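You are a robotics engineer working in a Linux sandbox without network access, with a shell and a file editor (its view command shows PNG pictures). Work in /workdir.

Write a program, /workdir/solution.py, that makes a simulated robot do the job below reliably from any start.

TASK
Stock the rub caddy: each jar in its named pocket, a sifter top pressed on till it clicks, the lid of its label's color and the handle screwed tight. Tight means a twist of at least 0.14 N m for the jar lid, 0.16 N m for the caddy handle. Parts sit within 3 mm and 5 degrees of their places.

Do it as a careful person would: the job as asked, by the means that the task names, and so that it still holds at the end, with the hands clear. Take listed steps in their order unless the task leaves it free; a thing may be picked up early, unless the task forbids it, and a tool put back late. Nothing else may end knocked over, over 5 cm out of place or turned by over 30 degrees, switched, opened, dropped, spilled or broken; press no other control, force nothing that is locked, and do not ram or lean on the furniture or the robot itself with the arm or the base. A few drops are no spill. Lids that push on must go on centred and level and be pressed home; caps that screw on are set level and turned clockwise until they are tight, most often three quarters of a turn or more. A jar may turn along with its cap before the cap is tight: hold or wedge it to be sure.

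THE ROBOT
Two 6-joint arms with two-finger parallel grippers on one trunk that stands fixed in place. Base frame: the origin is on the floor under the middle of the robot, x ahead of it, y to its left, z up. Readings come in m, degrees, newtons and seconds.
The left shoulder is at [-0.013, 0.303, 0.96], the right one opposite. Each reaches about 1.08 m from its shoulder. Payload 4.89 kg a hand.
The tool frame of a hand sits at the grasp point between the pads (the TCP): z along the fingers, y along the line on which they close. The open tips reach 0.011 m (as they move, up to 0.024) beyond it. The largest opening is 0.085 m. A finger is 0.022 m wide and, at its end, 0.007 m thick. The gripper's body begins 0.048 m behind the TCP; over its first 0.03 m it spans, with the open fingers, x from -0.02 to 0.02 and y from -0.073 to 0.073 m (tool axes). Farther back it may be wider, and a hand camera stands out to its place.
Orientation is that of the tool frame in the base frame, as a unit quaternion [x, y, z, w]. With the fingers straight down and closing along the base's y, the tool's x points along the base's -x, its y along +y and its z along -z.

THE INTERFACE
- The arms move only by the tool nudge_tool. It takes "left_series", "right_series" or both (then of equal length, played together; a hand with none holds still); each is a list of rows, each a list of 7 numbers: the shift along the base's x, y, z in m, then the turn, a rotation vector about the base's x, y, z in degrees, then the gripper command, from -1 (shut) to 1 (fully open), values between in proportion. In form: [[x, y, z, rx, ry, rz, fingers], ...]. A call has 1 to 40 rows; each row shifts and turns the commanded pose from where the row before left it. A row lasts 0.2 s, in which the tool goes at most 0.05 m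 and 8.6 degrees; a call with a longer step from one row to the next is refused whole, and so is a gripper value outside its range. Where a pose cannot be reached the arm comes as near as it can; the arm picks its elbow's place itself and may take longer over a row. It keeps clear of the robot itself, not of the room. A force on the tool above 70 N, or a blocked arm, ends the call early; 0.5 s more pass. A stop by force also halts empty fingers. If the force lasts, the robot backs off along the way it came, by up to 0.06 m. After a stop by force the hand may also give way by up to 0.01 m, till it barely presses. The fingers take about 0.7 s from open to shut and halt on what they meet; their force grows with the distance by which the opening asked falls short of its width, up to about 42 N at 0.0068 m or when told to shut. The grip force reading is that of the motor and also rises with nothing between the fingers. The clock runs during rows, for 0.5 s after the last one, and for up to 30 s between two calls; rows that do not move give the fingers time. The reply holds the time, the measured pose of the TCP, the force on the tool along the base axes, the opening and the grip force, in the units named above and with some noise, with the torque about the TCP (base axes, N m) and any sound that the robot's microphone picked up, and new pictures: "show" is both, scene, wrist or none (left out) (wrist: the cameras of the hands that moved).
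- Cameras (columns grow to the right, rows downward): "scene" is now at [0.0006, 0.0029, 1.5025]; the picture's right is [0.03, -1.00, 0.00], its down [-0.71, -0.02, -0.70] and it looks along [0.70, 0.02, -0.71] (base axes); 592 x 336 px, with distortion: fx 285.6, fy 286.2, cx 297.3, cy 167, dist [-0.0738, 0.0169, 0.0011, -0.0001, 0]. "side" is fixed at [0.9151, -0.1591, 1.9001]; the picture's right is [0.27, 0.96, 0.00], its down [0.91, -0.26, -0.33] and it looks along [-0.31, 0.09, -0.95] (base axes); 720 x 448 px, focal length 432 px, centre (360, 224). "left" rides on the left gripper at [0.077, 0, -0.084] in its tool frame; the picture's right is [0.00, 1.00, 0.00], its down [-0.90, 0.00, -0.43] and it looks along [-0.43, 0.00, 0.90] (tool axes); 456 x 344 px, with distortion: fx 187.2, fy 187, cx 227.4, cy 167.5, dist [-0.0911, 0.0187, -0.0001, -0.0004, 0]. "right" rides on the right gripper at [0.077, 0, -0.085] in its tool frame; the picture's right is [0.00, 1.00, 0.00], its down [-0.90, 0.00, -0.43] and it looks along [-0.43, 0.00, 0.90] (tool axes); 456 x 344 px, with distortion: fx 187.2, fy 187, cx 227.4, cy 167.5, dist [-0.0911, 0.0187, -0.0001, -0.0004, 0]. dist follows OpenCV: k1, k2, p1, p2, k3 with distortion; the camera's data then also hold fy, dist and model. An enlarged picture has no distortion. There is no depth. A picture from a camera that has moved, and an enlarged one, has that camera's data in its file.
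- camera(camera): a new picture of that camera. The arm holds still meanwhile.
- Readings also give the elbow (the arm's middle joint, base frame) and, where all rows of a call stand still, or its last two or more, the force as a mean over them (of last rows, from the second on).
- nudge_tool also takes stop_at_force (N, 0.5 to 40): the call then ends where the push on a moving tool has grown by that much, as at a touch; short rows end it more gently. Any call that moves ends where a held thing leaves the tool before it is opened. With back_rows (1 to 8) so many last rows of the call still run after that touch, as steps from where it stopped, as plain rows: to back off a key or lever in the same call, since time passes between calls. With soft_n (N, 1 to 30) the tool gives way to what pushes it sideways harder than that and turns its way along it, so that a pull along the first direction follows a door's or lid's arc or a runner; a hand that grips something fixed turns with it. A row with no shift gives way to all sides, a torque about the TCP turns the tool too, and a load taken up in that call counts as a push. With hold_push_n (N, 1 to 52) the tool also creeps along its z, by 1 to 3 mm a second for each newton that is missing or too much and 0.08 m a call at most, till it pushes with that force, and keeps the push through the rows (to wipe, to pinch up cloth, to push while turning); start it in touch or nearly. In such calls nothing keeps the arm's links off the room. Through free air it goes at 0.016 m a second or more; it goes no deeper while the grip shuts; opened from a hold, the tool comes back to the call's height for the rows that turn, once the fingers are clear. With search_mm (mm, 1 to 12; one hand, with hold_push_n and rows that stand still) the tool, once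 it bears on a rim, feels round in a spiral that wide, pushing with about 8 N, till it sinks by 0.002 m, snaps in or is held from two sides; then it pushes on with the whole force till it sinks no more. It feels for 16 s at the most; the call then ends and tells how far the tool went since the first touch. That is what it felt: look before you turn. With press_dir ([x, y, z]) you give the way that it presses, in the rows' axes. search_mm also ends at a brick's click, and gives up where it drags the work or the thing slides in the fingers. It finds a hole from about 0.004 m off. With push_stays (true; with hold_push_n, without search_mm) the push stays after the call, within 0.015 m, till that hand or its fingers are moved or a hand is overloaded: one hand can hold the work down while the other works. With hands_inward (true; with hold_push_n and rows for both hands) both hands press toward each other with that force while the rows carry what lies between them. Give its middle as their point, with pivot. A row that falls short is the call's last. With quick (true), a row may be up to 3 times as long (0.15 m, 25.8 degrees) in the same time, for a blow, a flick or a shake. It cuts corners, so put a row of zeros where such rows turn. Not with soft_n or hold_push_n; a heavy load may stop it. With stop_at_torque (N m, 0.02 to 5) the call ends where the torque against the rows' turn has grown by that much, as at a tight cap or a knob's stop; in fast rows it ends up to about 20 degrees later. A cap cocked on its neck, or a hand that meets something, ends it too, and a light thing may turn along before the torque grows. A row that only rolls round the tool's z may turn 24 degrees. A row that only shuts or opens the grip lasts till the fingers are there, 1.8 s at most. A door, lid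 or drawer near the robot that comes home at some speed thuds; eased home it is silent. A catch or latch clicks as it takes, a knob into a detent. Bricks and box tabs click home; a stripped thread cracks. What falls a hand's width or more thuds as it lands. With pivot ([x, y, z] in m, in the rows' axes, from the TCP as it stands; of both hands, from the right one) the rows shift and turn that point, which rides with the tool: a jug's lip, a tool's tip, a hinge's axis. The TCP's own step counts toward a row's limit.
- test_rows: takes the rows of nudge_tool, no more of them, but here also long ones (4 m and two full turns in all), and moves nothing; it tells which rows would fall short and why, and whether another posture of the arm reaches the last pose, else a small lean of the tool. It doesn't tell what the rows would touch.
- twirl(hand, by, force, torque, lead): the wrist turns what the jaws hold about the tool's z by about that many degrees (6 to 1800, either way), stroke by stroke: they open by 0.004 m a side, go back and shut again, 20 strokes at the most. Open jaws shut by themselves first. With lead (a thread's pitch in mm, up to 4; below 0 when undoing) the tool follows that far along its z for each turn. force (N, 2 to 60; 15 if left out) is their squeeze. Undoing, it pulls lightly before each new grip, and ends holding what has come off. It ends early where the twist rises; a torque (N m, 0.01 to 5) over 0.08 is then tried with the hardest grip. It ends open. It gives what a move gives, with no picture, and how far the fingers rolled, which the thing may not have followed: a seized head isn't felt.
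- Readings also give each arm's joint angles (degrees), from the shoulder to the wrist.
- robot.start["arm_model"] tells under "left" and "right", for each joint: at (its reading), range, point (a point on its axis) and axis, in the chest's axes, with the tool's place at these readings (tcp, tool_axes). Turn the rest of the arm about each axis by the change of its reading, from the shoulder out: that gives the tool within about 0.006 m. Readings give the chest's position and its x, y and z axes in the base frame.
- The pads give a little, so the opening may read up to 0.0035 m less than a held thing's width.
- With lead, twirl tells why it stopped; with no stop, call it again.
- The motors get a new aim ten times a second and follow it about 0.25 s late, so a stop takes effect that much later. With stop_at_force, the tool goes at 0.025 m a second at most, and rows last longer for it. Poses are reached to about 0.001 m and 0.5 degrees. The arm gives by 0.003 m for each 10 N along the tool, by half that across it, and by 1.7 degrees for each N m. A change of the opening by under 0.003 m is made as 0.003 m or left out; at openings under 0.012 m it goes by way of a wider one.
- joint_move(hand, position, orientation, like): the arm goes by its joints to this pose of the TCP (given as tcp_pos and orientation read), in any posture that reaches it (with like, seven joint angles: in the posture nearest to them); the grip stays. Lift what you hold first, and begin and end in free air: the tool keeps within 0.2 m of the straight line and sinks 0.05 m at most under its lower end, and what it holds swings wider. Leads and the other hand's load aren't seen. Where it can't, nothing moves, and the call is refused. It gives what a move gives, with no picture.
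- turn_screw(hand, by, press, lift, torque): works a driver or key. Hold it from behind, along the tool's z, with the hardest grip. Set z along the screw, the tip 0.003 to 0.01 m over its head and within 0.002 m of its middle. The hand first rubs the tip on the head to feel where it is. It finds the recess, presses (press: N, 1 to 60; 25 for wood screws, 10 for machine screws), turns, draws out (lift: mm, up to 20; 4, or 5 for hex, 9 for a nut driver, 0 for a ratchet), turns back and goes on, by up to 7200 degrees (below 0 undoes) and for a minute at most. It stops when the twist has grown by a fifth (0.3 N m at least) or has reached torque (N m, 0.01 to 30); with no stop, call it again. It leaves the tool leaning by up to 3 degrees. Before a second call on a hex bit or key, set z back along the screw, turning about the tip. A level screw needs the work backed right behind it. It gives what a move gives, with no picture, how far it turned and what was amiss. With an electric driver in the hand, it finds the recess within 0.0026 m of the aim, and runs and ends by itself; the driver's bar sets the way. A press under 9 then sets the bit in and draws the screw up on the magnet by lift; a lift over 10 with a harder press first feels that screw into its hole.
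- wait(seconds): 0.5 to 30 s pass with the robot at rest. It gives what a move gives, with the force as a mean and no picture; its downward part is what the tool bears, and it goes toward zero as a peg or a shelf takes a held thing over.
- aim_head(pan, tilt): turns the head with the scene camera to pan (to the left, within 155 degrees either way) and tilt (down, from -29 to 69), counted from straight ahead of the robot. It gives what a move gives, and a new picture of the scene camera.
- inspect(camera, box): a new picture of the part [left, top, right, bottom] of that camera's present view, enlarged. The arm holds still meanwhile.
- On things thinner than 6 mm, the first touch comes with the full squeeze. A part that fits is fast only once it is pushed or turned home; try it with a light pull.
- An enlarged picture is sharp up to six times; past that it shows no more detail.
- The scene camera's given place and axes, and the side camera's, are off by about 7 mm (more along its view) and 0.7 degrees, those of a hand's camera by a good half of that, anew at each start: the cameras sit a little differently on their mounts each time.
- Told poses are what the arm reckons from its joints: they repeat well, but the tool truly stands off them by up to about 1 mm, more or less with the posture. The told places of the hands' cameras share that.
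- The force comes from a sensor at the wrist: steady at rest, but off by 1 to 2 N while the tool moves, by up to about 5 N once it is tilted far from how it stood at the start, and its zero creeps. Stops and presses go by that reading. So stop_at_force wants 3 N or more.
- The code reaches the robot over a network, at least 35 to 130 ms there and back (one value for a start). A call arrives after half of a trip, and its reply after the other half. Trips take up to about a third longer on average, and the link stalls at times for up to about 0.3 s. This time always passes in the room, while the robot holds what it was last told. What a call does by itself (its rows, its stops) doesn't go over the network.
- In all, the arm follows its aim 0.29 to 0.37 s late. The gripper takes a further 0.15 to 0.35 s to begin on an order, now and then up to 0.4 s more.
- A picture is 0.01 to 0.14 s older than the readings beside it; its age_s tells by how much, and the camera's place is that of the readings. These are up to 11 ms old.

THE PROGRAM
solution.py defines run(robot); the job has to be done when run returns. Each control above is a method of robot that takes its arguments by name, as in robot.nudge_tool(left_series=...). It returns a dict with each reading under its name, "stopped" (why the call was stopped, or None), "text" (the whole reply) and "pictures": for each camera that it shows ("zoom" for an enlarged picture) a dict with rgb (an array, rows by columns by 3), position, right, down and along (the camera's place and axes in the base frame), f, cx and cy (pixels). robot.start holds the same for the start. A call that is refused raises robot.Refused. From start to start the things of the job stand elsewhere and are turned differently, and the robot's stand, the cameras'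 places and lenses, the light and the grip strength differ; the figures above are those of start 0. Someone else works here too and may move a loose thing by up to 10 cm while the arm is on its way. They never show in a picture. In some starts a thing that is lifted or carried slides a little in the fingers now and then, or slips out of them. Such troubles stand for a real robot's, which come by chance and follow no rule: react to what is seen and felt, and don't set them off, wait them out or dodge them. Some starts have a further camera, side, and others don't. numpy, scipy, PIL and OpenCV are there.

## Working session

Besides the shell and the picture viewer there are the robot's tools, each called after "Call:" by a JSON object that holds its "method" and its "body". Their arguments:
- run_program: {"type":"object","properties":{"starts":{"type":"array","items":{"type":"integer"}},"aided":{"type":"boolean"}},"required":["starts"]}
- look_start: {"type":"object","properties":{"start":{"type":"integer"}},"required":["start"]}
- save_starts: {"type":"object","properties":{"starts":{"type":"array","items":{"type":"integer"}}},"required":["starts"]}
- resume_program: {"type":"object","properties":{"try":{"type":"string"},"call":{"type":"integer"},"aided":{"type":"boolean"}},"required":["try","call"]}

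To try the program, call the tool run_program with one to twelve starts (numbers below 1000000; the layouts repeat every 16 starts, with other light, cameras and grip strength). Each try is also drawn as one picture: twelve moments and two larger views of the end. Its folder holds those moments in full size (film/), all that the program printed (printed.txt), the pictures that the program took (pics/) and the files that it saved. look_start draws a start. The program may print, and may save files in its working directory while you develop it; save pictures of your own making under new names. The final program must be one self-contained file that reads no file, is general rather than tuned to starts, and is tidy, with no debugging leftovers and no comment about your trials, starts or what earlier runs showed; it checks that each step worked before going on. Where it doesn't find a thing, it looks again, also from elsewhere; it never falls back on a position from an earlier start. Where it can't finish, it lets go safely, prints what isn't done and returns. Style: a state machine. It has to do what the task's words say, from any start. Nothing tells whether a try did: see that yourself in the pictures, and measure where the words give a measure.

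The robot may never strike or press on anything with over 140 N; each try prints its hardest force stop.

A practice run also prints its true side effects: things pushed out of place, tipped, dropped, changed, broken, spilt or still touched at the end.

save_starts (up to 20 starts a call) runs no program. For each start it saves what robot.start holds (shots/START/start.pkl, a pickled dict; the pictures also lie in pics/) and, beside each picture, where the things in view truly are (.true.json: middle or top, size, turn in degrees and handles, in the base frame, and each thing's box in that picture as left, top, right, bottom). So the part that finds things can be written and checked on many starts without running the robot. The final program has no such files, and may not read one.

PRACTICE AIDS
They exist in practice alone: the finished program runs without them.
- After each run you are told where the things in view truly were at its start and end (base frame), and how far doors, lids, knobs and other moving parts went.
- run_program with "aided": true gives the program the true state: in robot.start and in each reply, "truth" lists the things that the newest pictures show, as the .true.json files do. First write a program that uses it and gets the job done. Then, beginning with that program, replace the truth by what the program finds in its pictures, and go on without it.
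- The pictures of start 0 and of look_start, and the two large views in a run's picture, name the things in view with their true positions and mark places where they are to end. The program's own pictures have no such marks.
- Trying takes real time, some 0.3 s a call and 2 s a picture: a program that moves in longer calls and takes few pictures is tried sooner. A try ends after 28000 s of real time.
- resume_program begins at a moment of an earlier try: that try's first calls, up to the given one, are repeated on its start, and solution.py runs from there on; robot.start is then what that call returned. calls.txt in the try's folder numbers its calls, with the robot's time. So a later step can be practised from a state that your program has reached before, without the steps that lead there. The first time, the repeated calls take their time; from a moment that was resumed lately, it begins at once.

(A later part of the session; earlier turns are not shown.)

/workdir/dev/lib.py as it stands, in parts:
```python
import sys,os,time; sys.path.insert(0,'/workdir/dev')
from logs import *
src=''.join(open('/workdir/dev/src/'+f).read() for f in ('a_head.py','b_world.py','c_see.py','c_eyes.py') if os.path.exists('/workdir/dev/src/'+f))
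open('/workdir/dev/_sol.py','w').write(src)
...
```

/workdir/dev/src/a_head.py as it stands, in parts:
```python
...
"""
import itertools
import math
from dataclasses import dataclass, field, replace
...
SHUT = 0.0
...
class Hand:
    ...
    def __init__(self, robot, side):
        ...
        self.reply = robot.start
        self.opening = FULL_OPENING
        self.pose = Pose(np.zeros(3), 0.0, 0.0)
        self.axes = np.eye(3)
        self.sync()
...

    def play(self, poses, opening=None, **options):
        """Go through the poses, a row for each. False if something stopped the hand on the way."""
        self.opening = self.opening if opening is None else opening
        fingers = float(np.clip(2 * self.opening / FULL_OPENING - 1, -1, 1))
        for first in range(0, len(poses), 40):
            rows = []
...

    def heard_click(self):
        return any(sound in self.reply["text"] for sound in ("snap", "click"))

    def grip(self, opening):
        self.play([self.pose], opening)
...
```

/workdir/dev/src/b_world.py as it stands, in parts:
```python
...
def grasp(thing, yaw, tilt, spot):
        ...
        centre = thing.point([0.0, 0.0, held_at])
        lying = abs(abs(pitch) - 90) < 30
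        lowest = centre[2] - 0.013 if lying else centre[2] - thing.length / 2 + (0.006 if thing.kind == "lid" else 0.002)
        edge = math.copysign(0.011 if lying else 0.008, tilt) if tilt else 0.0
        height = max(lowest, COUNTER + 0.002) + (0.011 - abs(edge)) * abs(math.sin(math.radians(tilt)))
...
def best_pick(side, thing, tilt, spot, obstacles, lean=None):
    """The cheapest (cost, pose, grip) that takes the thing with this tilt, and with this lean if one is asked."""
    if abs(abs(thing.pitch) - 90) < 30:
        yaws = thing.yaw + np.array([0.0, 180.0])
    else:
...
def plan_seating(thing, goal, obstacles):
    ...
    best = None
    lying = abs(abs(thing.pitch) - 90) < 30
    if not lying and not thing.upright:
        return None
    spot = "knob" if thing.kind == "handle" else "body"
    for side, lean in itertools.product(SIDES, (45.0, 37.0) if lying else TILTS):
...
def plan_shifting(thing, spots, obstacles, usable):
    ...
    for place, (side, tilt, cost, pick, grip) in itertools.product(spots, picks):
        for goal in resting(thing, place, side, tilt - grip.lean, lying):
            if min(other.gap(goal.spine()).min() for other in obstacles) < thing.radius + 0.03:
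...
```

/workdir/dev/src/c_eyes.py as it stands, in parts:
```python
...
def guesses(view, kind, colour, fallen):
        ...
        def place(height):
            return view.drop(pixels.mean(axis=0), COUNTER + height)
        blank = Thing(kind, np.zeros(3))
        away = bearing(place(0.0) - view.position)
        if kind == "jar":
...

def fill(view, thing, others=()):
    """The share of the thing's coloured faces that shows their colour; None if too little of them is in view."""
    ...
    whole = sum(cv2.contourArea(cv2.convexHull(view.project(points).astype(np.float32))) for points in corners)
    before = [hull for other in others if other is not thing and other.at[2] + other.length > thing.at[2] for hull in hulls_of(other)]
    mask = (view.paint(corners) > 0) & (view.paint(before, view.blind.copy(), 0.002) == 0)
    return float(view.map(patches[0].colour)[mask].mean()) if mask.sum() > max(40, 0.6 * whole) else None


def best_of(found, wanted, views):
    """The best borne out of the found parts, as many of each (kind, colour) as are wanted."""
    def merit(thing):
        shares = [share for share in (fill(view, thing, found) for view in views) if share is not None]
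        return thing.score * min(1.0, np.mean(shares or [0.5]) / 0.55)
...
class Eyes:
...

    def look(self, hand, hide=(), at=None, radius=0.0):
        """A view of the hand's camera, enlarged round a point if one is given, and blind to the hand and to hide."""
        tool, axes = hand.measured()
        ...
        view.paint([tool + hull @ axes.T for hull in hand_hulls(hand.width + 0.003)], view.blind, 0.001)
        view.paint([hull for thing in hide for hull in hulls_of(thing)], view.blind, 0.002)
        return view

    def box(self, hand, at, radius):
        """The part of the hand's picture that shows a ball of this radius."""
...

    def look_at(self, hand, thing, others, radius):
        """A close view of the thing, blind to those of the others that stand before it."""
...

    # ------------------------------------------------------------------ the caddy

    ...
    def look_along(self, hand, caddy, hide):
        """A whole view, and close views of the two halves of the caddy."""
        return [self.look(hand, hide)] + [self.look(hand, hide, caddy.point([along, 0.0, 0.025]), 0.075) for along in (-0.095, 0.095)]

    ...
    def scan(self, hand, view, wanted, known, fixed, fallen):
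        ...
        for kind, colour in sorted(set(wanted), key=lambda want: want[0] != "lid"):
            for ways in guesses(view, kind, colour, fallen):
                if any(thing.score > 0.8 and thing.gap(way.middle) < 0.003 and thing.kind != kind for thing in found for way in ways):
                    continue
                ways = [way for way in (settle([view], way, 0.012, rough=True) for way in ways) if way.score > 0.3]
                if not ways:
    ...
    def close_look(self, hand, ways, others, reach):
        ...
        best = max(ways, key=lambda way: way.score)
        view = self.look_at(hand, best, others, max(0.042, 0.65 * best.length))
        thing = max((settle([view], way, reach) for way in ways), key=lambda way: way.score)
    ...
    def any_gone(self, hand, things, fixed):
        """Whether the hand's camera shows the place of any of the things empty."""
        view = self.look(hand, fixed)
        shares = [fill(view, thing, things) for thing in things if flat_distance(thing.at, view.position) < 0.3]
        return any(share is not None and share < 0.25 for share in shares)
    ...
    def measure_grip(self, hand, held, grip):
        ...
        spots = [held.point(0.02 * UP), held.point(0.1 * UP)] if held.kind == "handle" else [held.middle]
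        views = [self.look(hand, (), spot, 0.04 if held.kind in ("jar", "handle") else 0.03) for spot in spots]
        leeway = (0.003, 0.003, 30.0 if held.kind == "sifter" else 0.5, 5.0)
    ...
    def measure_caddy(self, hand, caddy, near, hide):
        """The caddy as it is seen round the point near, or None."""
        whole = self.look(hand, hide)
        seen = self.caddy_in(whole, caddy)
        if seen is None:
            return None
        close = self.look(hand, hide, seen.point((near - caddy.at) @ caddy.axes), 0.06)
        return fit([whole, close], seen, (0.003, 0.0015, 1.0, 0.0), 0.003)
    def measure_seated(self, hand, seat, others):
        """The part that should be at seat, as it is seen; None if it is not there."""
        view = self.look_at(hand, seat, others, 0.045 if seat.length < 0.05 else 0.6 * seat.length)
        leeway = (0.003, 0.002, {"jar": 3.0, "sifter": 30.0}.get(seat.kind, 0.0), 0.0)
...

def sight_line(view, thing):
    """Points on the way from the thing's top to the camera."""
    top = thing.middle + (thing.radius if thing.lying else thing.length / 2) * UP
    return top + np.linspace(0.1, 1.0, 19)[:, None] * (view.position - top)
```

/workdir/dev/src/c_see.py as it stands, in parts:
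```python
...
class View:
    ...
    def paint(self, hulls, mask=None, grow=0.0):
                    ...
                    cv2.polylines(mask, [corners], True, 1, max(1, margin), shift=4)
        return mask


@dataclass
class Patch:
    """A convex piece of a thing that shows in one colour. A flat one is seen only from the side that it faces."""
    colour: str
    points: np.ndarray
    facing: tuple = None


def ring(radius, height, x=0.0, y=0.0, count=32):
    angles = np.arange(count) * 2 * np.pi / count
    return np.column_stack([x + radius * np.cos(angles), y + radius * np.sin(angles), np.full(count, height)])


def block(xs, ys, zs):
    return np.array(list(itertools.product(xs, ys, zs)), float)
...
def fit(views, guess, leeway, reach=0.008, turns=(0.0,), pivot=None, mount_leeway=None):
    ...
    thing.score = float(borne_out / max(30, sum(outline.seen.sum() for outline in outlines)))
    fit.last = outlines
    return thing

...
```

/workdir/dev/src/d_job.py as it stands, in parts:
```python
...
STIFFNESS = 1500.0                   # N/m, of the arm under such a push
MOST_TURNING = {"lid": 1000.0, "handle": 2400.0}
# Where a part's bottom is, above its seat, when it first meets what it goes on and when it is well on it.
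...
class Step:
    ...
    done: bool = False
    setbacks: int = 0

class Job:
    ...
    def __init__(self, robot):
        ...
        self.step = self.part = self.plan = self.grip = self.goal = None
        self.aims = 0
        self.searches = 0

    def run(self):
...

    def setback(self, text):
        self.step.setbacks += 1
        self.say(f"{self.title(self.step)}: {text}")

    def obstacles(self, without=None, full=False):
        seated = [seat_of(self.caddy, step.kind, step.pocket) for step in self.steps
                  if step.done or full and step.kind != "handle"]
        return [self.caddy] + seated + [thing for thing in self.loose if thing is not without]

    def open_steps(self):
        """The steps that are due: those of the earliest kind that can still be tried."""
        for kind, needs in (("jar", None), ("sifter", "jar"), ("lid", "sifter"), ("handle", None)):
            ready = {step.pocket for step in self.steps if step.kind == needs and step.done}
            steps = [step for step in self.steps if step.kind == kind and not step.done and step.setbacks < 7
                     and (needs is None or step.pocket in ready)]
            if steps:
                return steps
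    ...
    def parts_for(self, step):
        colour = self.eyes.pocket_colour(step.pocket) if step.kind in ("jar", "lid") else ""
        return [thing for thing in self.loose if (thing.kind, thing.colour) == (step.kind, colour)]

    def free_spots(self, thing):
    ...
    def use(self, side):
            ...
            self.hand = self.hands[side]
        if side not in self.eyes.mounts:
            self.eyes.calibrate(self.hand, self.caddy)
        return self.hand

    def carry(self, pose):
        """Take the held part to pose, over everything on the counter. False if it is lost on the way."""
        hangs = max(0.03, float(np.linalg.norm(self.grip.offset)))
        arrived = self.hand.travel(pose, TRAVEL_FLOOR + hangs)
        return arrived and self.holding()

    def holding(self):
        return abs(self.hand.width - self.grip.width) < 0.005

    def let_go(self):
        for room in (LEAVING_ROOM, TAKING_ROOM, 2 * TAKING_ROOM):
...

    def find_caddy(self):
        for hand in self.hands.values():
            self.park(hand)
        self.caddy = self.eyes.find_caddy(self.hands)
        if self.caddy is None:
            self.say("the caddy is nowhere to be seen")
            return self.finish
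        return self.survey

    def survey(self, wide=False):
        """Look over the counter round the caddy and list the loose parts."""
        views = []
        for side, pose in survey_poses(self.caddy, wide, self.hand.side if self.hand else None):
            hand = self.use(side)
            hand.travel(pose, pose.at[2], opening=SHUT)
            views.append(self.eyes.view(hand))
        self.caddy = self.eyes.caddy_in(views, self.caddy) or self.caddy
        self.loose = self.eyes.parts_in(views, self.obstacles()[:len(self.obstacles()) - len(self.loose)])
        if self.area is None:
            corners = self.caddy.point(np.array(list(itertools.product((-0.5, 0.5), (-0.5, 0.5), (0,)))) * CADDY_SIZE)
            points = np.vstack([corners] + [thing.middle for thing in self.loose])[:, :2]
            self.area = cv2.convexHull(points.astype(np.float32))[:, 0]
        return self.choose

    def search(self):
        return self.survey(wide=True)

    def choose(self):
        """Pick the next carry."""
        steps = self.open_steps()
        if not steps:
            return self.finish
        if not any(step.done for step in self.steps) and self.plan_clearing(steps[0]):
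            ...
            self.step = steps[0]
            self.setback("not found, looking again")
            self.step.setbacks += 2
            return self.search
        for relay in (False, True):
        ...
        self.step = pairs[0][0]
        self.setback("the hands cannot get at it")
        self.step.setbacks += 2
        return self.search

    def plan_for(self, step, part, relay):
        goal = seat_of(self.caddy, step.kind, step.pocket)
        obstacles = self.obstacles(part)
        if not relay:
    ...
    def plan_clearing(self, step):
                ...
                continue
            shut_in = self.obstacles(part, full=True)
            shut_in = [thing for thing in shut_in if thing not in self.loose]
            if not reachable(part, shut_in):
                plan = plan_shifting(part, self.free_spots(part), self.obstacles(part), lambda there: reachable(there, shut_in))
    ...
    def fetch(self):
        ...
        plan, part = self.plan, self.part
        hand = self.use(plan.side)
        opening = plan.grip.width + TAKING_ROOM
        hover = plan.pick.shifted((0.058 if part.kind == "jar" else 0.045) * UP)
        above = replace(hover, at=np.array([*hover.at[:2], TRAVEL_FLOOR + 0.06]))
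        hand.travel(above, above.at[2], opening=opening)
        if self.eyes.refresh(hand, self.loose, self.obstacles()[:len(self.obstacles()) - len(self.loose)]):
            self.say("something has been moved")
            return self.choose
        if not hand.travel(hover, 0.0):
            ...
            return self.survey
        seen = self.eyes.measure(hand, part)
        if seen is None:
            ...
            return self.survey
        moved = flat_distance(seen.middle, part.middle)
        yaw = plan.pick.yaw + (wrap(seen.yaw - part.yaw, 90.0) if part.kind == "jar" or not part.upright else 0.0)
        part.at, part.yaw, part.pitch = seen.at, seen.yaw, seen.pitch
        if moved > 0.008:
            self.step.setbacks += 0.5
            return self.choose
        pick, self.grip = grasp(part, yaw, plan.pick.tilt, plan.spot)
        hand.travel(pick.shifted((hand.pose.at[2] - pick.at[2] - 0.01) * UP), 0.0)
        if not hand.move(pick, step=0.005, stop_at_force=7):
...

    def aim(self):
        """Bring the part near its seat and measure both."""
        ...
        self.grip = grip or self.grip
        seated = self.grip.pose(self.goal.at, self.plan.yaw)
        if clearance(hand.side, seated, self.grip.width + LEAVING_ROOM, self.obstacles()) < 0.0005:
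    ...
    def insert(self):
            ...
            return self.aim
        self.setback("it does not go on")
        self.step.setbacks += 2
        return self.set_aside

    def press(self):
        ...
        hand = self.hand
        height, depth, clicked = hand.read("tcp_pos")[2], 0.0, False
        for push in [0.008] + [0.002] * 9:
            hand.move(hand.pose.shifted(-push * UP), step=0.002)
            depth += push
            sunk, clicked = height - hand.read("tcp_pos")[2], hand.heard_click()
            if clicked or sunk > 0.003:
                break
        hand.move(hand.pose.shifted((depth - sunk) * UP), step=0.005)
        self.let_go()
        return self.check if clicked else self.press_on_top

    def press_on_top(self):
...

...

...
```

```bash
cd /workdir/dev; python - <<'E'
import re
def sub(path,pairs):
    s=open(path).read()
    for a,b in pairs:
        assert s.count(a)==1,(path,s.count(a),a[:70])
        s=s.replace(a,b)
    open(path,'w').write(s)
def between(path,a,b,new):
    s=open(path).read(); i=s.index(a); j=s.index(b,i); open(path,'w').write(s[:i]+new+s[j:])
open('ed.py','w').write('''def sub(path,pairs):
    s=open('/workdir/dev/src/'+path).read()
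    for a,b in pairs:
        assert s.count(a)==1,(path,s.count(a),a[:70])
        s=s.replace(a,b)
    open('/workdir/dev/src/'+path,'w').write(s)
def between(path,a,b,new):
    s=open('/workdir/dev/src/'+path).read(); assert s.count(a)==1,(a,s.count(a)); i=s.index(a); j=s.index(b,i) if b else len(s); open('/workdir/dev/src/'+path,'w').write(s[:i]+new+s[j:])
''')
E
python - <<'E'
import sys; sys.path.insert(0,'/workdir/dev')
from ed import *
sub('a_head.py',[('import itertools\n','import copy\nimport itertools\n'),
('''        self.opening = FULL_OPENING
        self.pose = Pose(np''','''        self.opening = FULL_OPENING
        self.clicks = 0                  # how many have been heard while this hand moved
        self.pose = Pose(np'''),
('''**options)
                if self.reply["stopped"]:''','''**options)
                sounds = self.reply["text"].partition("heard")[2].partition("\\n")[0]
                self.clicks += "snap" in sounds or "click" in sounds
                if self.reply["stopped"]:'''),
('''    def heard_click(self):
        return any(sound in self.reply["text"] for sound in ("snap", "click"))

''',''),
])
sub('c_see.py',[('    fit.last = outlines\n',''),
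('''        return mask


@dataclass
class Patch''','''        return mask

    def without(self, things):
        """The same view, blind where these things are."""
        view = copy.copy(self)
        view.blind = self.paint([hull for thing in things for hull in hulls_of(thing)], self.blind.copy(), 0.002)
        return view

    def towards(self, thing, others):
        """The same view, blind to those of the others that stand between the camera and the thing."""
        spine = thing.spine()[:, None]
        sight = spine + np.linspace(0.1, 1.0, 19)[:, None] * (self.position - spine)
        return self.without([other for other in others if other.gap(thing.middle) > 0.003 and other.gap(sight).min() < thing.radius])


@dataclass
class Patch''')])
sub('c_eyes.py',[
('def fill(view, thing, others=()):','def fill(view, thing):'),
('''    before = [hull for other in others if other is not thing and other.at[2] + other.length > thing.at[2] for hull in hulls_of(other)]
    mask = (view.paint(corners) > 0) & (view.paint(before, view.blind.copy(), 0.002) == 0)
''','''    mask = (view.paint(corners) > 0) & (view.blind == 0)
'''),
('def best_of(found, wanted, views):','def best_of(found, wanted, views, fixed):'),
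('(fill(view, thing, found) for view in views)','(fill(view.towards(thing, found + fixed), thing) for view in views)'),
('def look(self, hand, hide=(), at=None, radius=0.0):\n        """A view of the hand\'s camera, enlarged round a point if one is given, and blind to the hand and to hide."""',
 'def look(self, hand, at=None, radius=0.0):\n        """A view of the hand\'s camera, enlarged round a point if one is given, and blind to the hand itself."""'),
('        view.paint([hull for thing in hide for hull in hulls_of(thing)], view.blind, 0.002)\n        return view\n\n    def box','        return view\n\n    def box'),
('return [self.look(hand, hide)] + [self.look(hand, hide, caddy.point([along, 0.0, 0.025]), 0.075) for along in (-0.095, 0.095)]',
 'views = [self.look(hand)] + [self.look(hand, caddy.point([along, 0.0, 0.025]), 0.075) for along in (-0.095, 0.095)]\n        return [view.without(hide) for view in views]'),
('''            for ways in guesses(view, kind, colour, fallen):''','''            # The caddy's tags and its shaded wood could be taken for a sifter or the handle, a seated jar for a loose one.
            for ways in guesses(view.without(thing for thing in fixed if thing.kind != "caddy" or not colour), kind, colour, fallen):'''),
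('(settle([view], way, 0.012, rough=True) for way in ways)','(settle([view.towards(way, fixed)], way, 0.012, rough=True) for way in ways)'),
('view = self.look_at(hand, best, others, max(0.042, 0.65 * best.length))','view = self.look(hand, best.middle, max(0.042, 0.65 * best.length)).towards(best, others)'),
('''        view = self.look(hand, fixed)
        shares = [fill(view, thing, things) for''','''        view = self.look(hand)
        shares = [fill(view.towards(thing, things + fixed), thing) for'''),
('self.look(hand, (), spot, 0.04','self.look(hand, spot, 0.04'),
('''        whole = self.look(hand, hide)
''','''        whole = self.look(hand).without(hide)
'''),
('self.look(hand, hide, seen.point((near - caddy.at) @ caddy.axes), 0.06)','self.look(hand, seen.point((near - caddy.at) @ caddy.axes), 0.06).without(hide)'),
('view = self.look_at(hand, seat, others, 0.045 if seat.length < 0.05 else 0.6 * seat.length)','view = self.look(hand, seat.middle, max(0.04, 0.55 * seat.length)).towards(seat, others)'),
])
between('c_eyes.py','    def look_at(self','    # ------------------------------------------------------------------ the caddy','')
between('c_eyes.py','\n\ndef sight_line(',None,'')

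sub('b_world.py',[('''        lying = abs(abs(pitch) - 90) < 30
        lowest = centre[2] - 0.013 if lying else''','''        lowest = centre[2] - 0.013 if thing.lying else'''),
('edge = math.copysign(0.011 if lying else 0.008, tilt)','edge = math.copysign(0.011 if thing.lying else 0.008, tilt)'),
('    if abs(abs(thing.pitch) - 90) < 30:\n','    if thing.lying:\n'),
('''    lying = abs(abs(thing.pitch) - 90) < 30
    if not lying and not thing.upright:
        return None
''','''    lying = thing.lying
    if not lying and not thing.upright or thing.kind == "handle" and thing.point(KNOB * UP)[2] < COUNTER + 0.011:
        return None
'''),
('''    lying = abs(abs(thing.pitch) - 90) < 30
    tilts =''','''    tilts ='''),
('tilt - grip.lean, lying):','tilt - grip.lean, thing.lying):'),
])

sub('d_job.py',[
('''        self.aims = 0
        self.searches = 0
''','''        self.aims = 0                    # tries at seating the held part
        self.clicks = 0                  # as they stood when the held part was taken
        self.fresh = False               # whether the counter has been surveyed since a part was last taken
        self.fallen = False              # whether parts may have fallen over
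'''),
('''    def obstacles(self, without=None, full=False):
        seated = [seat_of(self.caddy, step.kind, step.pocket) for step in self.steps
                  if step.done or full and step.kind != "handle"]
        return [self.caddy] + seated + [thing for thing in self.loose if thing is not without]
''','''    def want(self, step):
        """The kind and colour of the step's part."""
        return step.kind, self.eyes.pocket_colour(step.pocket) if step.kind in ("jar", "lid") else ""

    def seat(self, step):
        return replace(seat_of(self.caddy, step.kind, step.pocket), colour=self.want(step)[1])

    def seated(self):
        return [self.seat(step) for step in self.steps if step.done]

    def fixed(self):
        return [self.caddy] + self.seated()

    def obstacles(self, without=None):
        return self.fixed() + [thing for thing in self.loose if thing is not without]

    def tall_things(self):
        """What may hide a piece of the caddy."""
        return self.seated() + [thing for thing in self.loose if thing.kind == "jar"]

    def held(self):
        """The part in the fingers."""
        pose = self.hand.pose
        return replace(self.part, at=self.hand.point(self.grip.offset), yaw=pose.yaw, pitch=pose.tilt - self.grip.lean, spin=0.0)
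'''),
('''        colour = self.eyes.pocket_colour(step.pocket) if step.kind in ("jar", "lid") else ""
        return [thing for thing in self.loose if (thing.kind, thing.colour) == (step.kind, colour)]
''','''        return [thing for thing in self.loose if (thing.kind, thing.colour) == self.want(step)]
'''),
('''        if side not in self.eyes.mounts:
            self.eyes.calibrate(self.hand, self.caddy)
        return self.hand
''','''        return self.hand

    def calibrate(self, hand):
        """Look at the caddy from three sides, to learn how the hand's camera sits. False if it is not seen."""
        if hand.side not in self.eyes.mounts:
            views = []
            for pose in calibration_poses(hand.side, self.caddy):
                hand.travel(pose, COUNTER + 0.2, opening=FULL_OPENING)
                views += self.eyes.look_along(hand, self.caddy, self.tall_things())
            self.caddy = self.eyes.calibrate(hand.side, views, self.caddy) or self.caddy
        return hand.side in self.eyes.mounts
'''),
])
between('d_job.py','    def find_caddy(self):','        if self.area is None:','''    def find_caddy(self):
        """Look for the caddy with the head, and make sure of it with a hand's camera."""
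        for hand in self.hands.values():
            self.park(hand)
        for pan, tilt in ((None, None), (0, 35), (35, 42), (-35, 42)):
            if pan is not None:
                self.robot.aim_head(pan=pan, tilt=tilt)
            for guess in self.eyes.caddy_from_head():
                side, pose = overlook(guess, -0.12, 0.0, 0.0, None)
                hand = self.use(side)
                hand.travel(pose, pose.at[2])
                self.caddy = self.eyes.caddy_near(hand, guess)
                if self.caddy and self.calibrate(hand):
                    return self.survey
                self.park(hand)
        self.say("the caddy is nowhere to be seen")
        return self.finish

    def survey(self, wide=False):
        """Look over the counter round the caddy and list the loose parts."""
        wanted = [self.want(step) for step in self.steps if not step.done]
        views, found = [], []
        for side, pose in survey_poses(self.caddy, wide, self.hand.side):
            hand = self.use(side)
            self.calibrate(hand)
            hand.travel(pose, pose.at[2], opening=SHUT)
            views.append(self.eyes.look(hand))
            self.follow_caddy(views[-1].without(self.tall_things()))
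            found += self.eyes.scan(hand, views[-1], wanted, self.loose + found, self.fixed(), self.fallen or wide)
        self.loose = best_of(found, wanted, views, self.fixed())
        self.fresh = True
''')
sub('d_job.py',[
('''    def carry(self, pose):''','''    def follow_caddy(self, view):
        """Whether the view shows that the caddy has been moved; its new place is kept."""
        seen = self.eyes.caddy_in(view, self.caddy)
        moved = seen is not None and (flat_distance(seen.at, self.caddy.at) > 0.005 or abs(wrap(seen.yaw - self.caddy.yaw)) > 2.0)
        self.caddy = seen if moved else self.caddy
        return moved

    def carry(self, pose):'''),
('goal = seat_of(self.caddy, step.kind, step.pocket)\n        obstacles = self.obstacles(part)','goal, obstacles = self.seat(step), self.obstacles(part)'),
('''            shut_in = self.obstacles(part, full=True)
            shut_in = [thing for thing in shut_in if thing not in self.loose]
''','''            shut_in = [self.caddy] + [self.seat(other) for other in self.steps if other.kind != "handle"]
'''),
('''        hand = self.use(plan.side)
        opening =''','''        hand = self.use(plan.side)
        self.calibrate(hand)
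        opening ='''),
('if self.eyes.refresh(hand, self.loose, self.obstacles()[:len(self.obstacles()) - len(self.loose)]):\n            self.say("something has been moved")\n            return self.choose',
 'if self.eyes.any_gone(hand, [part] if self.fresh else self.loose, self.fixed()):\n            self.setback("something has been moved", 0.5)\n            return self.survey'),
('''    def setback(self, text):
        self.step.setbacks += 1''','''    def setback(self, text, weight=1.0):
        self.step.setbacks += weight'''),
('    setbacks: int = 0','    setbacks: float = 0.0'),
('''            self.setback("not found, looking again")
            self.step.setbacks += 2
''','''            self.setback("not found, looking again", 2.0)
'''),
('''        self.setback("the hands cannot get at it")
        self.step.setbacks += 2
''','''        self.setback("the hands cannot get at it", 2.5)
'''),
('''        self.setback("it does not go on")
        self.step.setbacks += 2
''','''        self.setback("it does not go on", 2.5)
'''),
('seen = self.eyes.measure(hand, part)','seen = self.eyes.measure(hand, part, self.obstacles(part))'),
('''        moved = flat_distance(seen.middle, part.middle)
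        yaw = plan.pick.yaw + (wrap(seen.yaw - part.yaw, 90.0) if part.kind == "jar" or not part.upright else 0.0)
        part.at, part.yaw, part.pitch = seen.at, seen.yaw, seen.pitch
        if moved > 0.008:
            self.step.setbacks += 0.5
            return self.choose
        pick, self.grip = grasp(part, yaw, plan.pick.tilt, plan.spot)
''','''        turned = wrap(seen.yaw - part.yaw) if part.lying else wrap(seen.yaw - part.yaw, 90.0) * (part.kind == "jar")
        moved = np.linalg.norm(seen.spine() - part.spine(), axis=1).max()
        part.at, part.yaw, part.pitch = seen.at, seen.yaw, seen.pitch
        if moved > 0.006 or abs(turned) > 10.0:
            self.step.setbacks += 0.5
            return self.choose
        pick, self.grip = grasp(part, plan.pick.yaw + turned, plan.pick.tilt, plan.spot)
'''),
('''        self.aims = 0
        return self.aim if plan.seats else self.put_down
''','''        self.aims, self.clicks, self.fresh = 0, hand.clicks, False
        return self.bring if plan.seats else self.put_down

    def bring(self):
        """Carry the part till it is high over its seat, and see that the caddy is still there."""
        hand, seat = self.hand, self.seat(self.step)
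        over = self.looking_pose(np.array([*seat.at[:2], TRAVEL_FLOOR + 0.015]))
        if not self.carry(within_reach(hand.side, over)):
            return self.lost
        if self.follow_caddy(self.eyes.look(hand).without(self.tall_things() + [self.held()])):
            self.setback("the caddy has been moved", 0.5)
            _, yaw = best_put(hand.side, self.grip, self.seat(self.step), self.obstacles(), True)
            self.plan = replace(self.plan, yaw=self.plan.yaw if yaw is None else yaw)
            return self.set_aside if yaw is None or self.step.setbacks > 6 else self.bring
        return self.aim

    def looking_pose(self, point):
        """The pose in which the held part is at point, and leans so that the camera sees under it."""
        return self.grip.pose(point, self.plan.yaw, max(0.0, 20.0 - self.grip.lean))
'''),
])
between('d_job.py','    def aim(self):','        seated = self.grip.pose(','''    def find_seat(self):
        """Where the held part is to go, as the camera shows it, or None."""
        step, seat = self.step, self.seat(self.step)
        if step.kind in RESTS_ON:
            below = self.seat(Step(RESTS_ON[step.kind], step.pocket))
            seen = self.eyes.measure_seated(self.hand, below, self.beside(seat) + [self.held()])
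            return seen and replace(seat, at=seen.at + seat.at - below.at)
        seen = self.eyes.measure_caddy(self.hand, self.caddy, seat.point(MEETS[step.kind] * UP), self.tall_things() + [self.held()])
        if seen is None:
            return None
        self.caddy = replace(seen, at=np.array([*seen.at[:2], COUNTER]))
        return replace(seat_of(seen, step.kind, step.pocket), colour=seat.colour)

    def beside(self, seat):
        return [thing for thing in self.tall_things() if flat_distance(thing.at, seat.at) > 0.02]

    def aim(self):
        """Bring the part near its seat and measure both."""
        step, hand = self.step, self.hand
        gap = MEETS[step.kind] + (0.045 if step.kind in RESTS_ON else 0.014)
        if not hand.travel(self.looking_pose(self.seat(step).at + gap * UP), 0.0) or not self.holding():
            return self.lost
        self.grip = self.eyes.measure_grip(hand, self.held(), self.grip) or self.grip
        self.goal = self.find_seat()
        if self.goal is None:
            self.setback("its seat is not where it was")
            return self.set_aside
''')
sub('d_job.py',[
('MOST_TURNING = {','RESTS_ON = {"sifter": "jar", "lid": "sifter"}\nMOST_TURNING = {'),
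('''        for kind, needs in (("jar", None), ("sifter", "jar"), ("lid", "sifter"), ("handle", None)):
            ready = {step.pocket for step in self.steps if step.kind == needs and step.done}
            steps = [step for step in self.steps if step.kind == kind and not step.done and step.setbacks < 7
                     and (needs is None or step.pocket in ready)]
''','''        for kind in ("jar", "sifter", "lid", "handle"):
            ready = {step.pocket for step in self.steps if step.kind == RESTS_ON.get(kind) and step.done}
            steps = [step for step in self.steps if step.kind == kind and not step.done and step.setbacks < 7
                     and (kind not in RESTS_ON or step.pocket in ready)]
'''),
('''        height, depth, clicked = hand.read("tcp_pos")[2], 0.0, False
        for push in [0.008] + [0.002] * 9:
            hand.move(hand.pose.shifted(-push * UP), step=0.002)
            depth += push
            sunk, clicked = height - hand.read("tcp_pos")[2], hand.heard_click()
            if clicked or sunk > 0.003:
                break
''','''        height, depth, sunk = hand.read("tcp_pos")[2], 0.0, 0.0
        for push in [0.008] + [0.002] * 9:
            if hand.clicks > self.clicks or sunk > 0.003:
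                break
            hand.move(hand.pose.shifted(-push * UP), step=0.002)
            depth, sunk = depth + push, height - hand.read("tcp_pos")[2]
'''),
('return self.check if clicked else self.press_on_top','return self.check if hand.clicks > self.clicks else self.press_on_top'),
('if not hand.heard_click():','if hand.clicks == self.clicks:'),
('''        seat = replace(self.goal, at=np.array([*hand.point(self.grip.offset)[:2], self.goal.at[2]]))
''','''        self.grip = replace(self.grip, offset=self.grip.offset * [1, 0, 1])
        seat = replace(self.goal, at=np.array([*hand.point(self.grip.offset)[:2], self.goal.at[2]]))
'''),
('''        if self.eyes.is_seated(hand, self.caddy, step, self.obstacles()):
''','''        seen = self.eyes.measure_seated(hand, self.goal, self.beside(self.goal))
        if seen is None:
            hand.travel(within_reach(hand.side, self.grip.pose(self.goal.at + 0.06 * UP, self.plan.yaw, 20.0 - self.grip.lean)), 0.0)
            seen = self.eyes.measure_seated(hand, self.goal, self.beside(self.goal))
        if seen and flat_distance(seen.at, self.goal.at) < 0.004 and abs(seen.at[2] - self.goal.at[2]) < 0.0035:
'''),
('self.grip = self.eyes.measure_grip(hand, self.part, self.grip) or self.grip','self.grip = self.eyes.measure_grip(hand, self.held(), self.grip) or self.grip'),
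('''        self.setback("the part has slipped out of the fingers")
''','''        self.setback("the part has slipped out of the fingers")
        self.fallen = True
'''),
])
between('d_job.py','def survey_poses(',None,'''def facing(caddy):
    """The heading in which the robot looks across the caddy."""
    return caddy.yaw + 90 if heading(caddy.yaw + 90) @ caddy.at > 0 else caddy.yaw - 90


def overlook(caddy, ahead, along, swing, side_at_work):
    """The side and pose of a hand that looks down from high over this place by the caddy."""
    wish = Pose(caddy.at + turn(facing(caddy)) @ [ahead, along, 0.30], facing(caddy) + swing, 0.0)
    poses = {side: within_reach(side, wish) for side in SIDES}
    side = min(SIDES, key=lambda side: flat_distance(poses[side].at, wish.at) + (posture(side, poses[side]) is None) - 0.04 * (side == side_at_work))
    return side, poses[side]


def survey_poses(caddy, wide, side):
    """(side, pose) pairs from which the hand cameras see the counter round the caddy."""
    places = [(-0.12, along, 0.0) for along in (-0.24, 0.0, 0.24)]
    if wide:
        places = [(-0.20, -0.36, -15.0), (-0.05, -0.14, -10.0), (-0.24, 0.0, 0.0), (-0.05, 0.14, 10.0), (-0.20, 0.36, 15.0)]
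    poses = []
    for place in reversed(places) if side == "left" else places:
        side, pose = overlook(caddy, *place, side)
        poses.append((side, pose))
    return poses


def calibration_poses(side, caddy):
    along = heading(facing(caddy) + 90)
    centre = caddy.at + along * np.clip((arm_base(side) - caddy.at) @ along, -0.1, 0.1)
    return [within_reach(side, Pose(centre + height * UP - 0.04 * heading(facing(caddy) + swing), facing(caddy) + swing, tilt))
            for swing, tilt, height in ((-35.0, 10.0, 0.21), (35.0, 10.0, 0.21), (0.0, 30.0, 0.18))]
''')
E
cat > /workdir/dev/src/e_dev.py <<'E'

import sys,pickle,contextlib,time
UNTIL=1e9
class Over(Exception): pass
class Spy:
    def __init__(s,robot):
        s.r=robot; s.start=robot.start; s.Refused=robot.Refused; s.f=open('trace.txt','w'); s.n=0; s.pics=[]; s.truth=robot.start.get('truth'); s.t=0
    def __getattr__(s,name):
        fn=getattr(s.r,name)
        def call(**k):
            r=fn(**k); s.n+=1; s.t=r.get('t',s.t)
            if name in('camera','inspect'):
                key,p=next(iter(r['pictures'].items())); p=dict(p); p['rgb']=cv2.imencode('.png',p['rgb'])[1]; s.pics.append((key,p))
                if r.get('truth') is not None: s.truth=r['truth']
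            if name in('nudge_tool','wait'):
                side='left' if 'left_series' in k else 'right' if 'right_series' in k else s.side
                s.side=side
                fr=sys._getframe(1); st=[]
                while fr:
                    if isinstance(fr.f_locals.get('self'),Job): st.append(fr.f_code.co_name)
                    fr=fr.f_back
                A=Rotation.from_quat(r[side+'_orientation']).as_matrix()
                heard=r['text'].split('heard')[1].split('\n')[0][:30] if 'heard' in r['text'] else ''
                print('%4d %6.1f %s %-22s p %s yaw %6.1f tilt %5.1f F %s T %s w %.1f g %.0f %s %s'%(s.n,r['t'],side[0],'<'.join(st[:-1])[:22],np.round(np.array(r[side+'_tcp_pos'])*1e3,1),bearing(A[:,1])-90,math.degrees(math.atan2(-A[2,0],-A[2,2])),np.round(r[side+'_ft_force'],1),np.round(r[side+'_wrist_torque'],2),r[side+'_width']*1e3,r[side+'_gripper_force'],str(r['stopped'] or '')[:50],heard),file=s.f,flush=True)
            if r.get('t',0)>UNTIL: raise Over
            return r
        return call
KINDS={'rub caddy':'caddy','jar lid':'lid','sifter top':'sifter','caddy handle':'handle'}
def err(spy,t):
    if t is None: return 'None'
    o='%s %s %s y%.0f p%.1f s%.2f'%(t.kind,t.colour,(t.at*1e3).round(0),t.yaw,t.pitch,t.score)
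    T=[x for x in spy.truth or [] if 'centre' in x and KINDS.get(x['name'],'jar' if 'rub jar' in x['name'] else '')==t.kind]
    if T:
        m=t.middle+(.007*UP if t.kind=='caddy' else 0); x=min(T,key=lambda x:np.linalg.norm(x['centre']-m))
        o+=' err %s dy %.1f tilt %s'%(((m-x['centre'])*1e3).round(1),wrap(t.yaw-x.get('yaw',0),90) if t.kind in('jar','caddy') else 0,x.get('tilt'))
    return o
def plain(a):
    if isinstance(a,Hand): return ('Hand',a.side,{k:v for k,v in a.reply.items() if k.startswith(a.side)},plain(a.pose))
    if isinstance(a,(Thing,Grip,Pose)): return (type(a).__name__,dict(vars(a)))
    if isinstance(a,View): return ('View',)
    if isinstance(a,list): return [plain(x) for x in a]
    return a
def watch(job,spy):
    eyes=job.eyes; count=[0]
    def wrapm(name):
        fn=getattr(eyes,name)
        def call(*a):
            args=[plain(x) for x in a]; t0=time.process_time(); r=fn(*a); count[0]+=1
            pickle.dump(dict(name=name,args=args,pics=spy.pics,mounts=dict(eyes.mounts),truth=spy.truth,result=plain(r),call=spy.n),open('e%03d.pkl'%count[0],'wb')); spy.pics=[]
            if name=='measure_grip' and r: g=job.grip; job.grip=r; o=err(spy,job.held())+' d %s'%((r.offset-g.offset)*1e3).round(1); job.grip=g
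            elif name=='scan': o='; '.join('%s %s %.2f'%(t.kind,t.colour,t.score) for t in r)
            elif name=='calibrate': o=err(spy,r)+' %s'%(eyes.mounts.get(a[0],np.zeros(6))*1e3).round(1)
            else: o=err(spy,r) if r is None or isinstance(r,Thing) else str(r)
            print('  e%03d c%d %s %.1fs: %s'%(count[0],spy.n,name,time.process_time()-t0,o))
            return r
        setattr(eyes,name,call)
    for n in('caddy_near','calibrate','scan','any_gone','measure','measure_grip','measure_caddy','measure_seated'): wrapm(n)
    sv=job.survey
    def survey(*a,**k):
        r=sv(*a,**k); want=sum(not s.done for s in job.steps)
        if len(job.loose)!=want: print('[survey] %d of %d'%(len(job.loose),want))
        for t in job.loose: print('    loose',err(spy,t))
        return r
    job.survey=survey
def run(robot):
    np.set_printoptions(suppress=True,linewidth=200)
    spy=Spy(robot); job=Job(spy); watch(job,spy)
    #HOOK
    with open('out.txt','w',buffering=1) as f, contextlib.redirect_stdout(f):
        try: job.run()
        except Over: print('[cut]')
    for l in open('out.txt'):
        if l.startswith('[') and not l.rstrip().endswith(': done') and 'twist' not in l and 'tight after' not in l: print(l.rstrip()[:150])
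E
cat > /workdir/dev/mk.sh <<'E'
#!/bin/bash
# mk.sh tail [until]
cd /workdir/dev/src; cat a_head.py b_world.py c_see.py c_eyes.py d_job.py e_$1.py > /workdir/solution.py; cd /workdir
[ -n "$2" ] && sed -i "s/^UNTIL=1e9/UNTIL=$2/" solution.py
python -c "import solution" && wc -l solution.py; python -m pyflakes solution.py 2>/dev/null
E
/workdir/dev/mk.sh dev
```

```text
1798 solution.py
```

Call:
{"method": "run_program", "body": {"starts": [0], "aided": true}}

```text
start 0: the program ran to its end; ended at 973 s after 660 calls; force stops 0; side effects: none; picture: runs/021_start0/film.png
truly, at the start (base frame, m): rub caddy middle [0.891, -0.1, 0.935], turned -90.0 degrees; beef rub jar middle [0.691, -0.34, 0.958], turned 68.0 degrees; pork rub jar middle [0.74, 0.071, 0.958], turned 132.0 degrees; chicken rub jar middle [0.814, -0.336, 0.958], turned -101.0 degrees; lamb rub jar middle [0.857, 0.134, 0.958], turned -3.0 degrees; sifter top middle [0.994, -0.015, 0.914], turned 171.0 degrees; jar lid middle [0.669, -0.133, 0.92], turned 100.0 degrees; sifter top middle [0.791, -0.026, 0.914], turned -120.0 degrees; jar lid middle [0.752, -0.174, 0.92], turned -14.0 degrees; sifter top middle [0.912, -0.333, 0.914], turned -77.0 degrees; jar lid middle [0.705, -0.257, 0.92], turned -147.0 degrees; sifter top middle [0.624, -0.256, 0.915], turned -4.0 degrees; jar lid middle [0.696, -0.06, 0.92], turned -70.0 degrees; caddy handle middle [0.803, -0.232, 0.925], turned 88.0 degrees
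truly, at the end (base frame, m): rub caddy middle [0.891, -0.1, 0.935], turned -91.0 degrees; beef rub jar middle [0.901, 0.035, 0.97], turned 87.0 degrees; pork rub jar middle [0.899, -0.041, 0.97], turned 88.0 degrees; chicken rub jar middle [0.897, -0.158, 0.97], turned -91.0 degrees; lamb rub jar middle [0.896, -0.235, 0.97], turned 0.0 degrees; sifter top middle [0.994, -0.015, 0.914], turned 171.0 degrees; jar lid middle [0.901, 0.035, 1.015], turned 54.0 degrees; sifter top middle [0.791, -0.026, 0.914], turned -120.0 degrees; jar lid middle [0.752, -0.174, 0.92], turned -14.0 degrees; sifter top middle [0.912, -0.333, 0.914], turned -77.0 degrees; jar lid middle [0.705, -0.257, 0.92], turned -147.0 degrees; sifter top middle [0.901, 0.035, 1.017], turned 42.0 degrees; jar lid middle [0.696, -0.06, 0.92], turned -70.0 degrees; caddy handle middle [0.898, -0.1, 1.013], turned -177.0 degrees
truly, parts that move: corner drawer slides from 0 (shut) to 425 (open) mm: 0 at the start, 0 to 0 on the way, 0 at the end; head of the pepper mill turns from 0 (shut) to 3600 (open) degrees: 0 at the start, 0 to 0 on the way, 0 at the end; cutlery drawer slides from 0 (shut) to 425 (open) mm: 0 at the start, 0 to 0 on the way, 0 at the end; dial turns from 0 (shut) to 355 (open) degrees: 0 at the start, 0 to 0 on the way, 0 at the end
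[survey] 10 of 13
[  208 s] the sifter of pocket PORK: not found, looking again
[survey] 7 of 8
[  239 s] the sifter of pocket PORK: the hands cannot get at it
[  271 s] the sifter of pocket PORK: the hands cannot get at it
[  307 s] the sifter of pocket CHICKEN: the hands cannot get at it
[survey] 6 of 8
[  338 s] the sifter of pocket CHICKEN: the hands cannot get at it
[  372 s] the sifter of pocket CHICKEN: the hands cannot get at it
[  406 s] the sifter of pocket LAMB: the hands cannot get at it
[  440 s] the sifter of pocket LAMB: the hands cannot get at it
[  474 s] the sifter of pocket LAMB: the hands cannot get at it
[  973 s] not done: the sifter of pocket PORK, the sifter of pocket CHICKEN, the sifter of pocket LAMB, the lid of pocket PORK, the lid of pocket CHIC
```

```bash
cd /workdir/runs/021_start0; sed -n 1,75p out.txt | cut -c1-190
```

```text
  e001 c5 caddy_near 1.0s: caddy  [900. -88. 910.] y96 p0.0 s0.71 err [ 9. 12.  0.] dy 6.0 tilt 0
  e002 c17 calibrate 2.6s: caddy  [ 891. -100.  910.] y270 p0.0 s0.89 err [ 0.3 -0.   0. ] dy -0.1 tilt 0 [-3.9 -2.8  1.4  7.3  0.9  6. ]
  e003 c32 scan 3.2s: lid red 1.00; lid blue 1.00; lid yellow 1.00; lid green 0.99; jar yellow 1.00; handle  1.00; jar blue 0.98; sifter  1.00
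  e004 c40 scan 2.9s: lid red 1.00; lid blue 1.00; lid yellow 1.00; lid green 0.99; jar yellow 1.00; handle  1.00; jar green 0.95; jar blue 0.98; jar red 1.00; sifter  1.00
  e005 c53 calibrate 1.7s: caddy  [ 891. -100.  910.] y270 p0.0 s0.89 err [-0.2 -0.3  0. ] dy 0.1 tilt 0 [-1.6 -1.1 -5.5  5.  -0.9 -3. ]
  e006 c60 scan 2.2s: lid red 1.00; lid blue 1.00; lid yellow 1.00; lid green 0.99; handle  0.95; jar green 0.95
[survey] 10 of 13
    loose lid red [ 670. -134.  910.] y97 p0.0 s1.00 err [ 0.7 -1.   0. ] dy 0.0 tilt 0
    loose lid blue [ 752. -175.  910.] y71 p0.0 s1.00 err [ 0.5 -1.2  0. ] dy 0.0 tilt 0
    loose lid yellow [ 705. -258.  910.] y82 p0.0 s1.00 err [ 0.2 -0.6  0. ] dy 0.0 tilt 0
    loose jar yellow [ 815. -337.  910.] y-11 p0.0 s1.00 err [ 0.8 -1.3  0.5] dy -0.3 tilt 0
    loose handle  [ 805. -168.  926.] y88 p88.6 s1.00 err [-0.4 -2.   2.4] dy 0.0 tilt 90
    loose sifter  [ 625. -257.  910.] y128 p0.0 s1.00 err [ 0.7 -0.6 -0.5] dy 0.0 tilt 0
    loose jar red [ 691. -340.  910.] y-112 p0.0 s1.00 err [-0.2 -0.4  0.5] dy -0.1 tilt 0
    loose lid green [696. -61. 910.] y90 p0.0 s0.99 err [ 0.3 -0.5  0. ] dy 0.0 tilt 0
    loose jar blue [741.  70. 910.] y42 p0.0 s0.98 err [ 0.7 -1.4  0.5] dy -0.5 tilt 0
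    loose jar green [857. 134. 910.] y86 p0.0 s0.95 err [ 0.1 -0.2  0.5] dy -0.5 tilt 0
  e007 c63 any_gone 0.1s: False
  e008 c65 measure 0.1s: jar blue [741.  71. 910.] y42 p0.0 s1.00 err [ 0.8 -0.4  0.5] dy -0.5 tilt 0
  e009 c72 measure_grip 0.1s: jar blue [898. -44. 960.] y0 p0.4 s0.98 err [ 0.8 -1.   0.5] dy 0.1 tilt 1 d [-0.5 -1.3  0.1]
  e010 c74 measure_caddy 0.5s: caddy  [ 891. -100.  910.] y270 p0.0 s0.86 err [ 0.1 -0.1 -0.1] dy -0.1 tilt 0
  e011 c81 measure_seated 0.1s: jar blue [898. -42. 922.] y270 p0.0 s1.00 err [ 0.2 -0.6  0.3] dy -0.5 tilt 0
[   90 s] the jar of pocket PORK: done
  e012 c83 any_gone 0.2s: False
  e013 c85 measure 0.1s: jar yellow [ 815. -337.  910.] y-11 p0.0 s1.00 err [ 0.8 -0.7  0.5] dy -0.3 tilt 0
  e014 c92 measure_grip 0.1s: jar yellow [ 899. -159.  960.] y-0 p0.1 s1.00 err [0.5 0.4 0.5] dy -0.1 tilt 0 d [-0.4 -0.5  0.3]
  e015 c94 measure_caddy 0.5s: caddy  [ 891. -100.  910.] y270 p0.0 s0.86 err [ 0.3 -0.1  0.1] dy -0.0 tilt 0
  e016 c99 measure_seated 0.1s: jar yellow [ 899. -158.  922.] y270 p0.0 s1.00 err [0.7 0.3 0.4] dy 0.1 tilt 0
[  113 s] the jar of pocket CHICKEN: done
  e017 c101 any_gone 0.1s: False
  e018 c103 measure 0.1s: jar green [858. 134. 910.] y87 p0.0 s0.97 err [1.4 0.1 0.5] dy -0.3 tilt 0
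  e019 c110 measure_grip 0.1s: jar green [ 899. -235.  961.] y-0 p2.7 s0.95 err [ 0.2 -0.1  1.8] dy 1.0 tilt 0 d [-1.6 -0.8 -0.7]
  e020 c112 measure_caddy 0.6s: caddy  [ 891. -100.  911.] y270 p0.0 s0.88 err [0.5 0.1 0.5] dy -0.1 tilt 0
  e021 c119 measure_seated 0.1s: jar green [ 897. -235.  923.] y271 p0.0 s0.99 err [0.3 0.3 1.3] dy -0.2 tilt 0
[  140 s] the jar of pocket LAMB: done
  e022 c122 any_gone 0.2s: False
  e023 c124 measure 0.1s: jar red [ 692. -341.  910.] y-112 p0.0 s1.00 err [ 1.  -1.   0.5] dy -0.0 tilt 0
  e024 c131 measure_grip 0.1s: jar red [899.  33. 962.] y-0 p2.2 s1.00 err [-0.6 -0.8  1.4] dy -0.1 tilt 0 d [-1.3 -0.9 -0.7]
  e025 c133 measure_caddy 0.5s: caddy  [ 890. -101.  910.] y270 p0.0 s0.89 err [ 0.4 -0.5  0.4] dy -0.0 tilt 0
  e026 c140 measure_seated 0.1s: jar red [896.  35. 923.] y270 p0.0 s1.00 err [ 0.2 -0.3  1.3] dy -0.0 tilt 0
[  175 s] the jar of pocket BEEF: done
  e027 c142 any_gone 0.2s: False
  e028 c144 measure 0.3s: sifter  [ 624. -257.  910.] y128 p0.0 s0.96 err [ 0.4 -0.6 -0.5] dy 0.0 tilt 0
  e029 c151 measure_grip 0.3s: sifter  [ 896.   33. 1062.] y-0 p-1.9 s1.00 err [ 0.2 -0.2  0.3] dy 0.0 tilt 1 d [ 1.4 -0.5  1.6]
  e030 c152 measure_seated 0.1s: jar red [897.  35. 922.] y270 p0.0 s1.00 err [ 0.9 -0.3  0.7] dy 0.2 tilt 0
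  e031 c162 measure_seated 0.2s: sifter  [ 897.   35. 1013.] y270 p0.0 s1.00 err [-0.3 -0.5  0.2] dy 0.0 tilt 0
[  208 s] the sifter of pocket BEEF: done
[  208 s] the sifter of pocket PORK: not found, looking again
  e032 c168 scan 3.3s: lid red 1.00; lid blue 1.00; lid green 0.99; handle  0.51; sifter  0.85
  e033 c170 scan 1.7s: lid red 1.00; lid blue 1.00; lid yellow 1.00; lid green 0.99; handle  1.00
  e034 c175 scan 2.9s: lid red 1.00; lid blue 1.00; lid yellow 1.00; lid green 0.99; handle  1.00; sifter  0.96
  e035 c181 scan 3.7s: lid red 1.00; lid blue 1.00; lid yellow 1.00; lid green 0.99; handle  1.00; sifter  0.68
  e036 c186 scan 2.2s: lid red 1.00; lid blue 1.00; lid yellow 1.00; lid green 0.99; handle  1.00; sifter  1.00
[survey] 7 of 8
    loose lid red [ 670. -134.  910.] y97 p0.0 s1.00 err [ 0.7 -1.   0. ] dy 0.0 tilt 0
    loose lid blue [ 752. -175.  910.] y71 p0.0 s1.00 err [ 0.5 -1.2  0. ] dy 0.0 tilt 0
    loose lid yellow [ 705. -258.  910.] y82 p0.0 s1.00 err [ 0.2 -0.6  0. ] dy 0.0 tilt 0
    loose handle  [ 805. -168.  926.] y88 p88.6 s1.00 err [-0.4 -2.   2.4] dy 0.0 tilt 90
    loose sifter  [ 905. -337.  919.] y-160 p98.5 s1.00 err [-3.1 -2.3  3.9] dy 0.0 tilt 0
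    loose lid green [696. -61. 910.] y90 p0.0 s0.99 err [ 0.3 -0.5  0. ] dy 0.0 tilt 0
    loose sifter  [781. -29. 923.] y-163 p107.9 s0.96 err [-5.6 -1.5  7.3] dy 0.0 tilt 0
[  239 s] the sifter of pocket PORK: the hands cannot get at it
  e037 c190 scan 1.9s: lid red 1.00; lid blue 1.00; lid yellow 1.00; lid green 0.99; handle  1.00; sifter  1.00
  e038 c199 scan 4.4s: lid red 1.00; lid blue 1.00; lid yellow 1.00; lid green 0.99; handle  1.00; sifter  0.48; sifter  0.69; sifter  0.95; sifter  0.70
  e039 c205 scan 2.8s: lid red 1.00; lid blue 1.00; lid yellow 1.00; lid green 0.99; handle  1.00; sifter  0.87
  e040 c207 scan 1.8s: lid red 1.00; lid blue 1.00; lid yellow 1.00; lid green 0.99; handle  1.00
  e041 c212 scan 2.6s: lid red 1.00; lid blue 1.00; lid green 0.99; handle  0.51
    loose lid red [ 670. -134.  910.] y97 p0.0 s1.00 err [ 0.7 -1.   0. ] dy 0.0 tilt 0
    loose lid blue [ 752. -175.  910.] y71 p0.0 s1.00 err [ 0.5 -1.2  0. ] dy 0.0 tilt 0
    loose lid yellow [ 705. -258.  910.] y82 p0.0 s1.00 err [ 0.2 -0.6  0. ] dy 0.0 tilt 0
    loose handle  [ 805. -168.  926.] y88 p88.6 s1.00 err [-0.4 -2.   2.4] dy 0.0 tilt 90
    loose sifter  [ 904. -337.  919.] y-159 p98.4 s1.00 err [-3.6 -2.4  4. ] dy 0.0 tilt 0
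    loose lid green [696. -61. 910.] y90 p0.0 s0.99 err [ 0.3 -0.5  0. ] dy 0.0 tilt 0
    loose sifter  [789. -33. 922.] y-109 p117.9 s0.95 err [-0.5 -3.4  5.4] dy 0.0 tilt 0
    loose sifter  [825. 214. 928.] y7 p110.0 s0.69 err [-76.4 178.1 -90.4] dy 0.0 tilt 0
```

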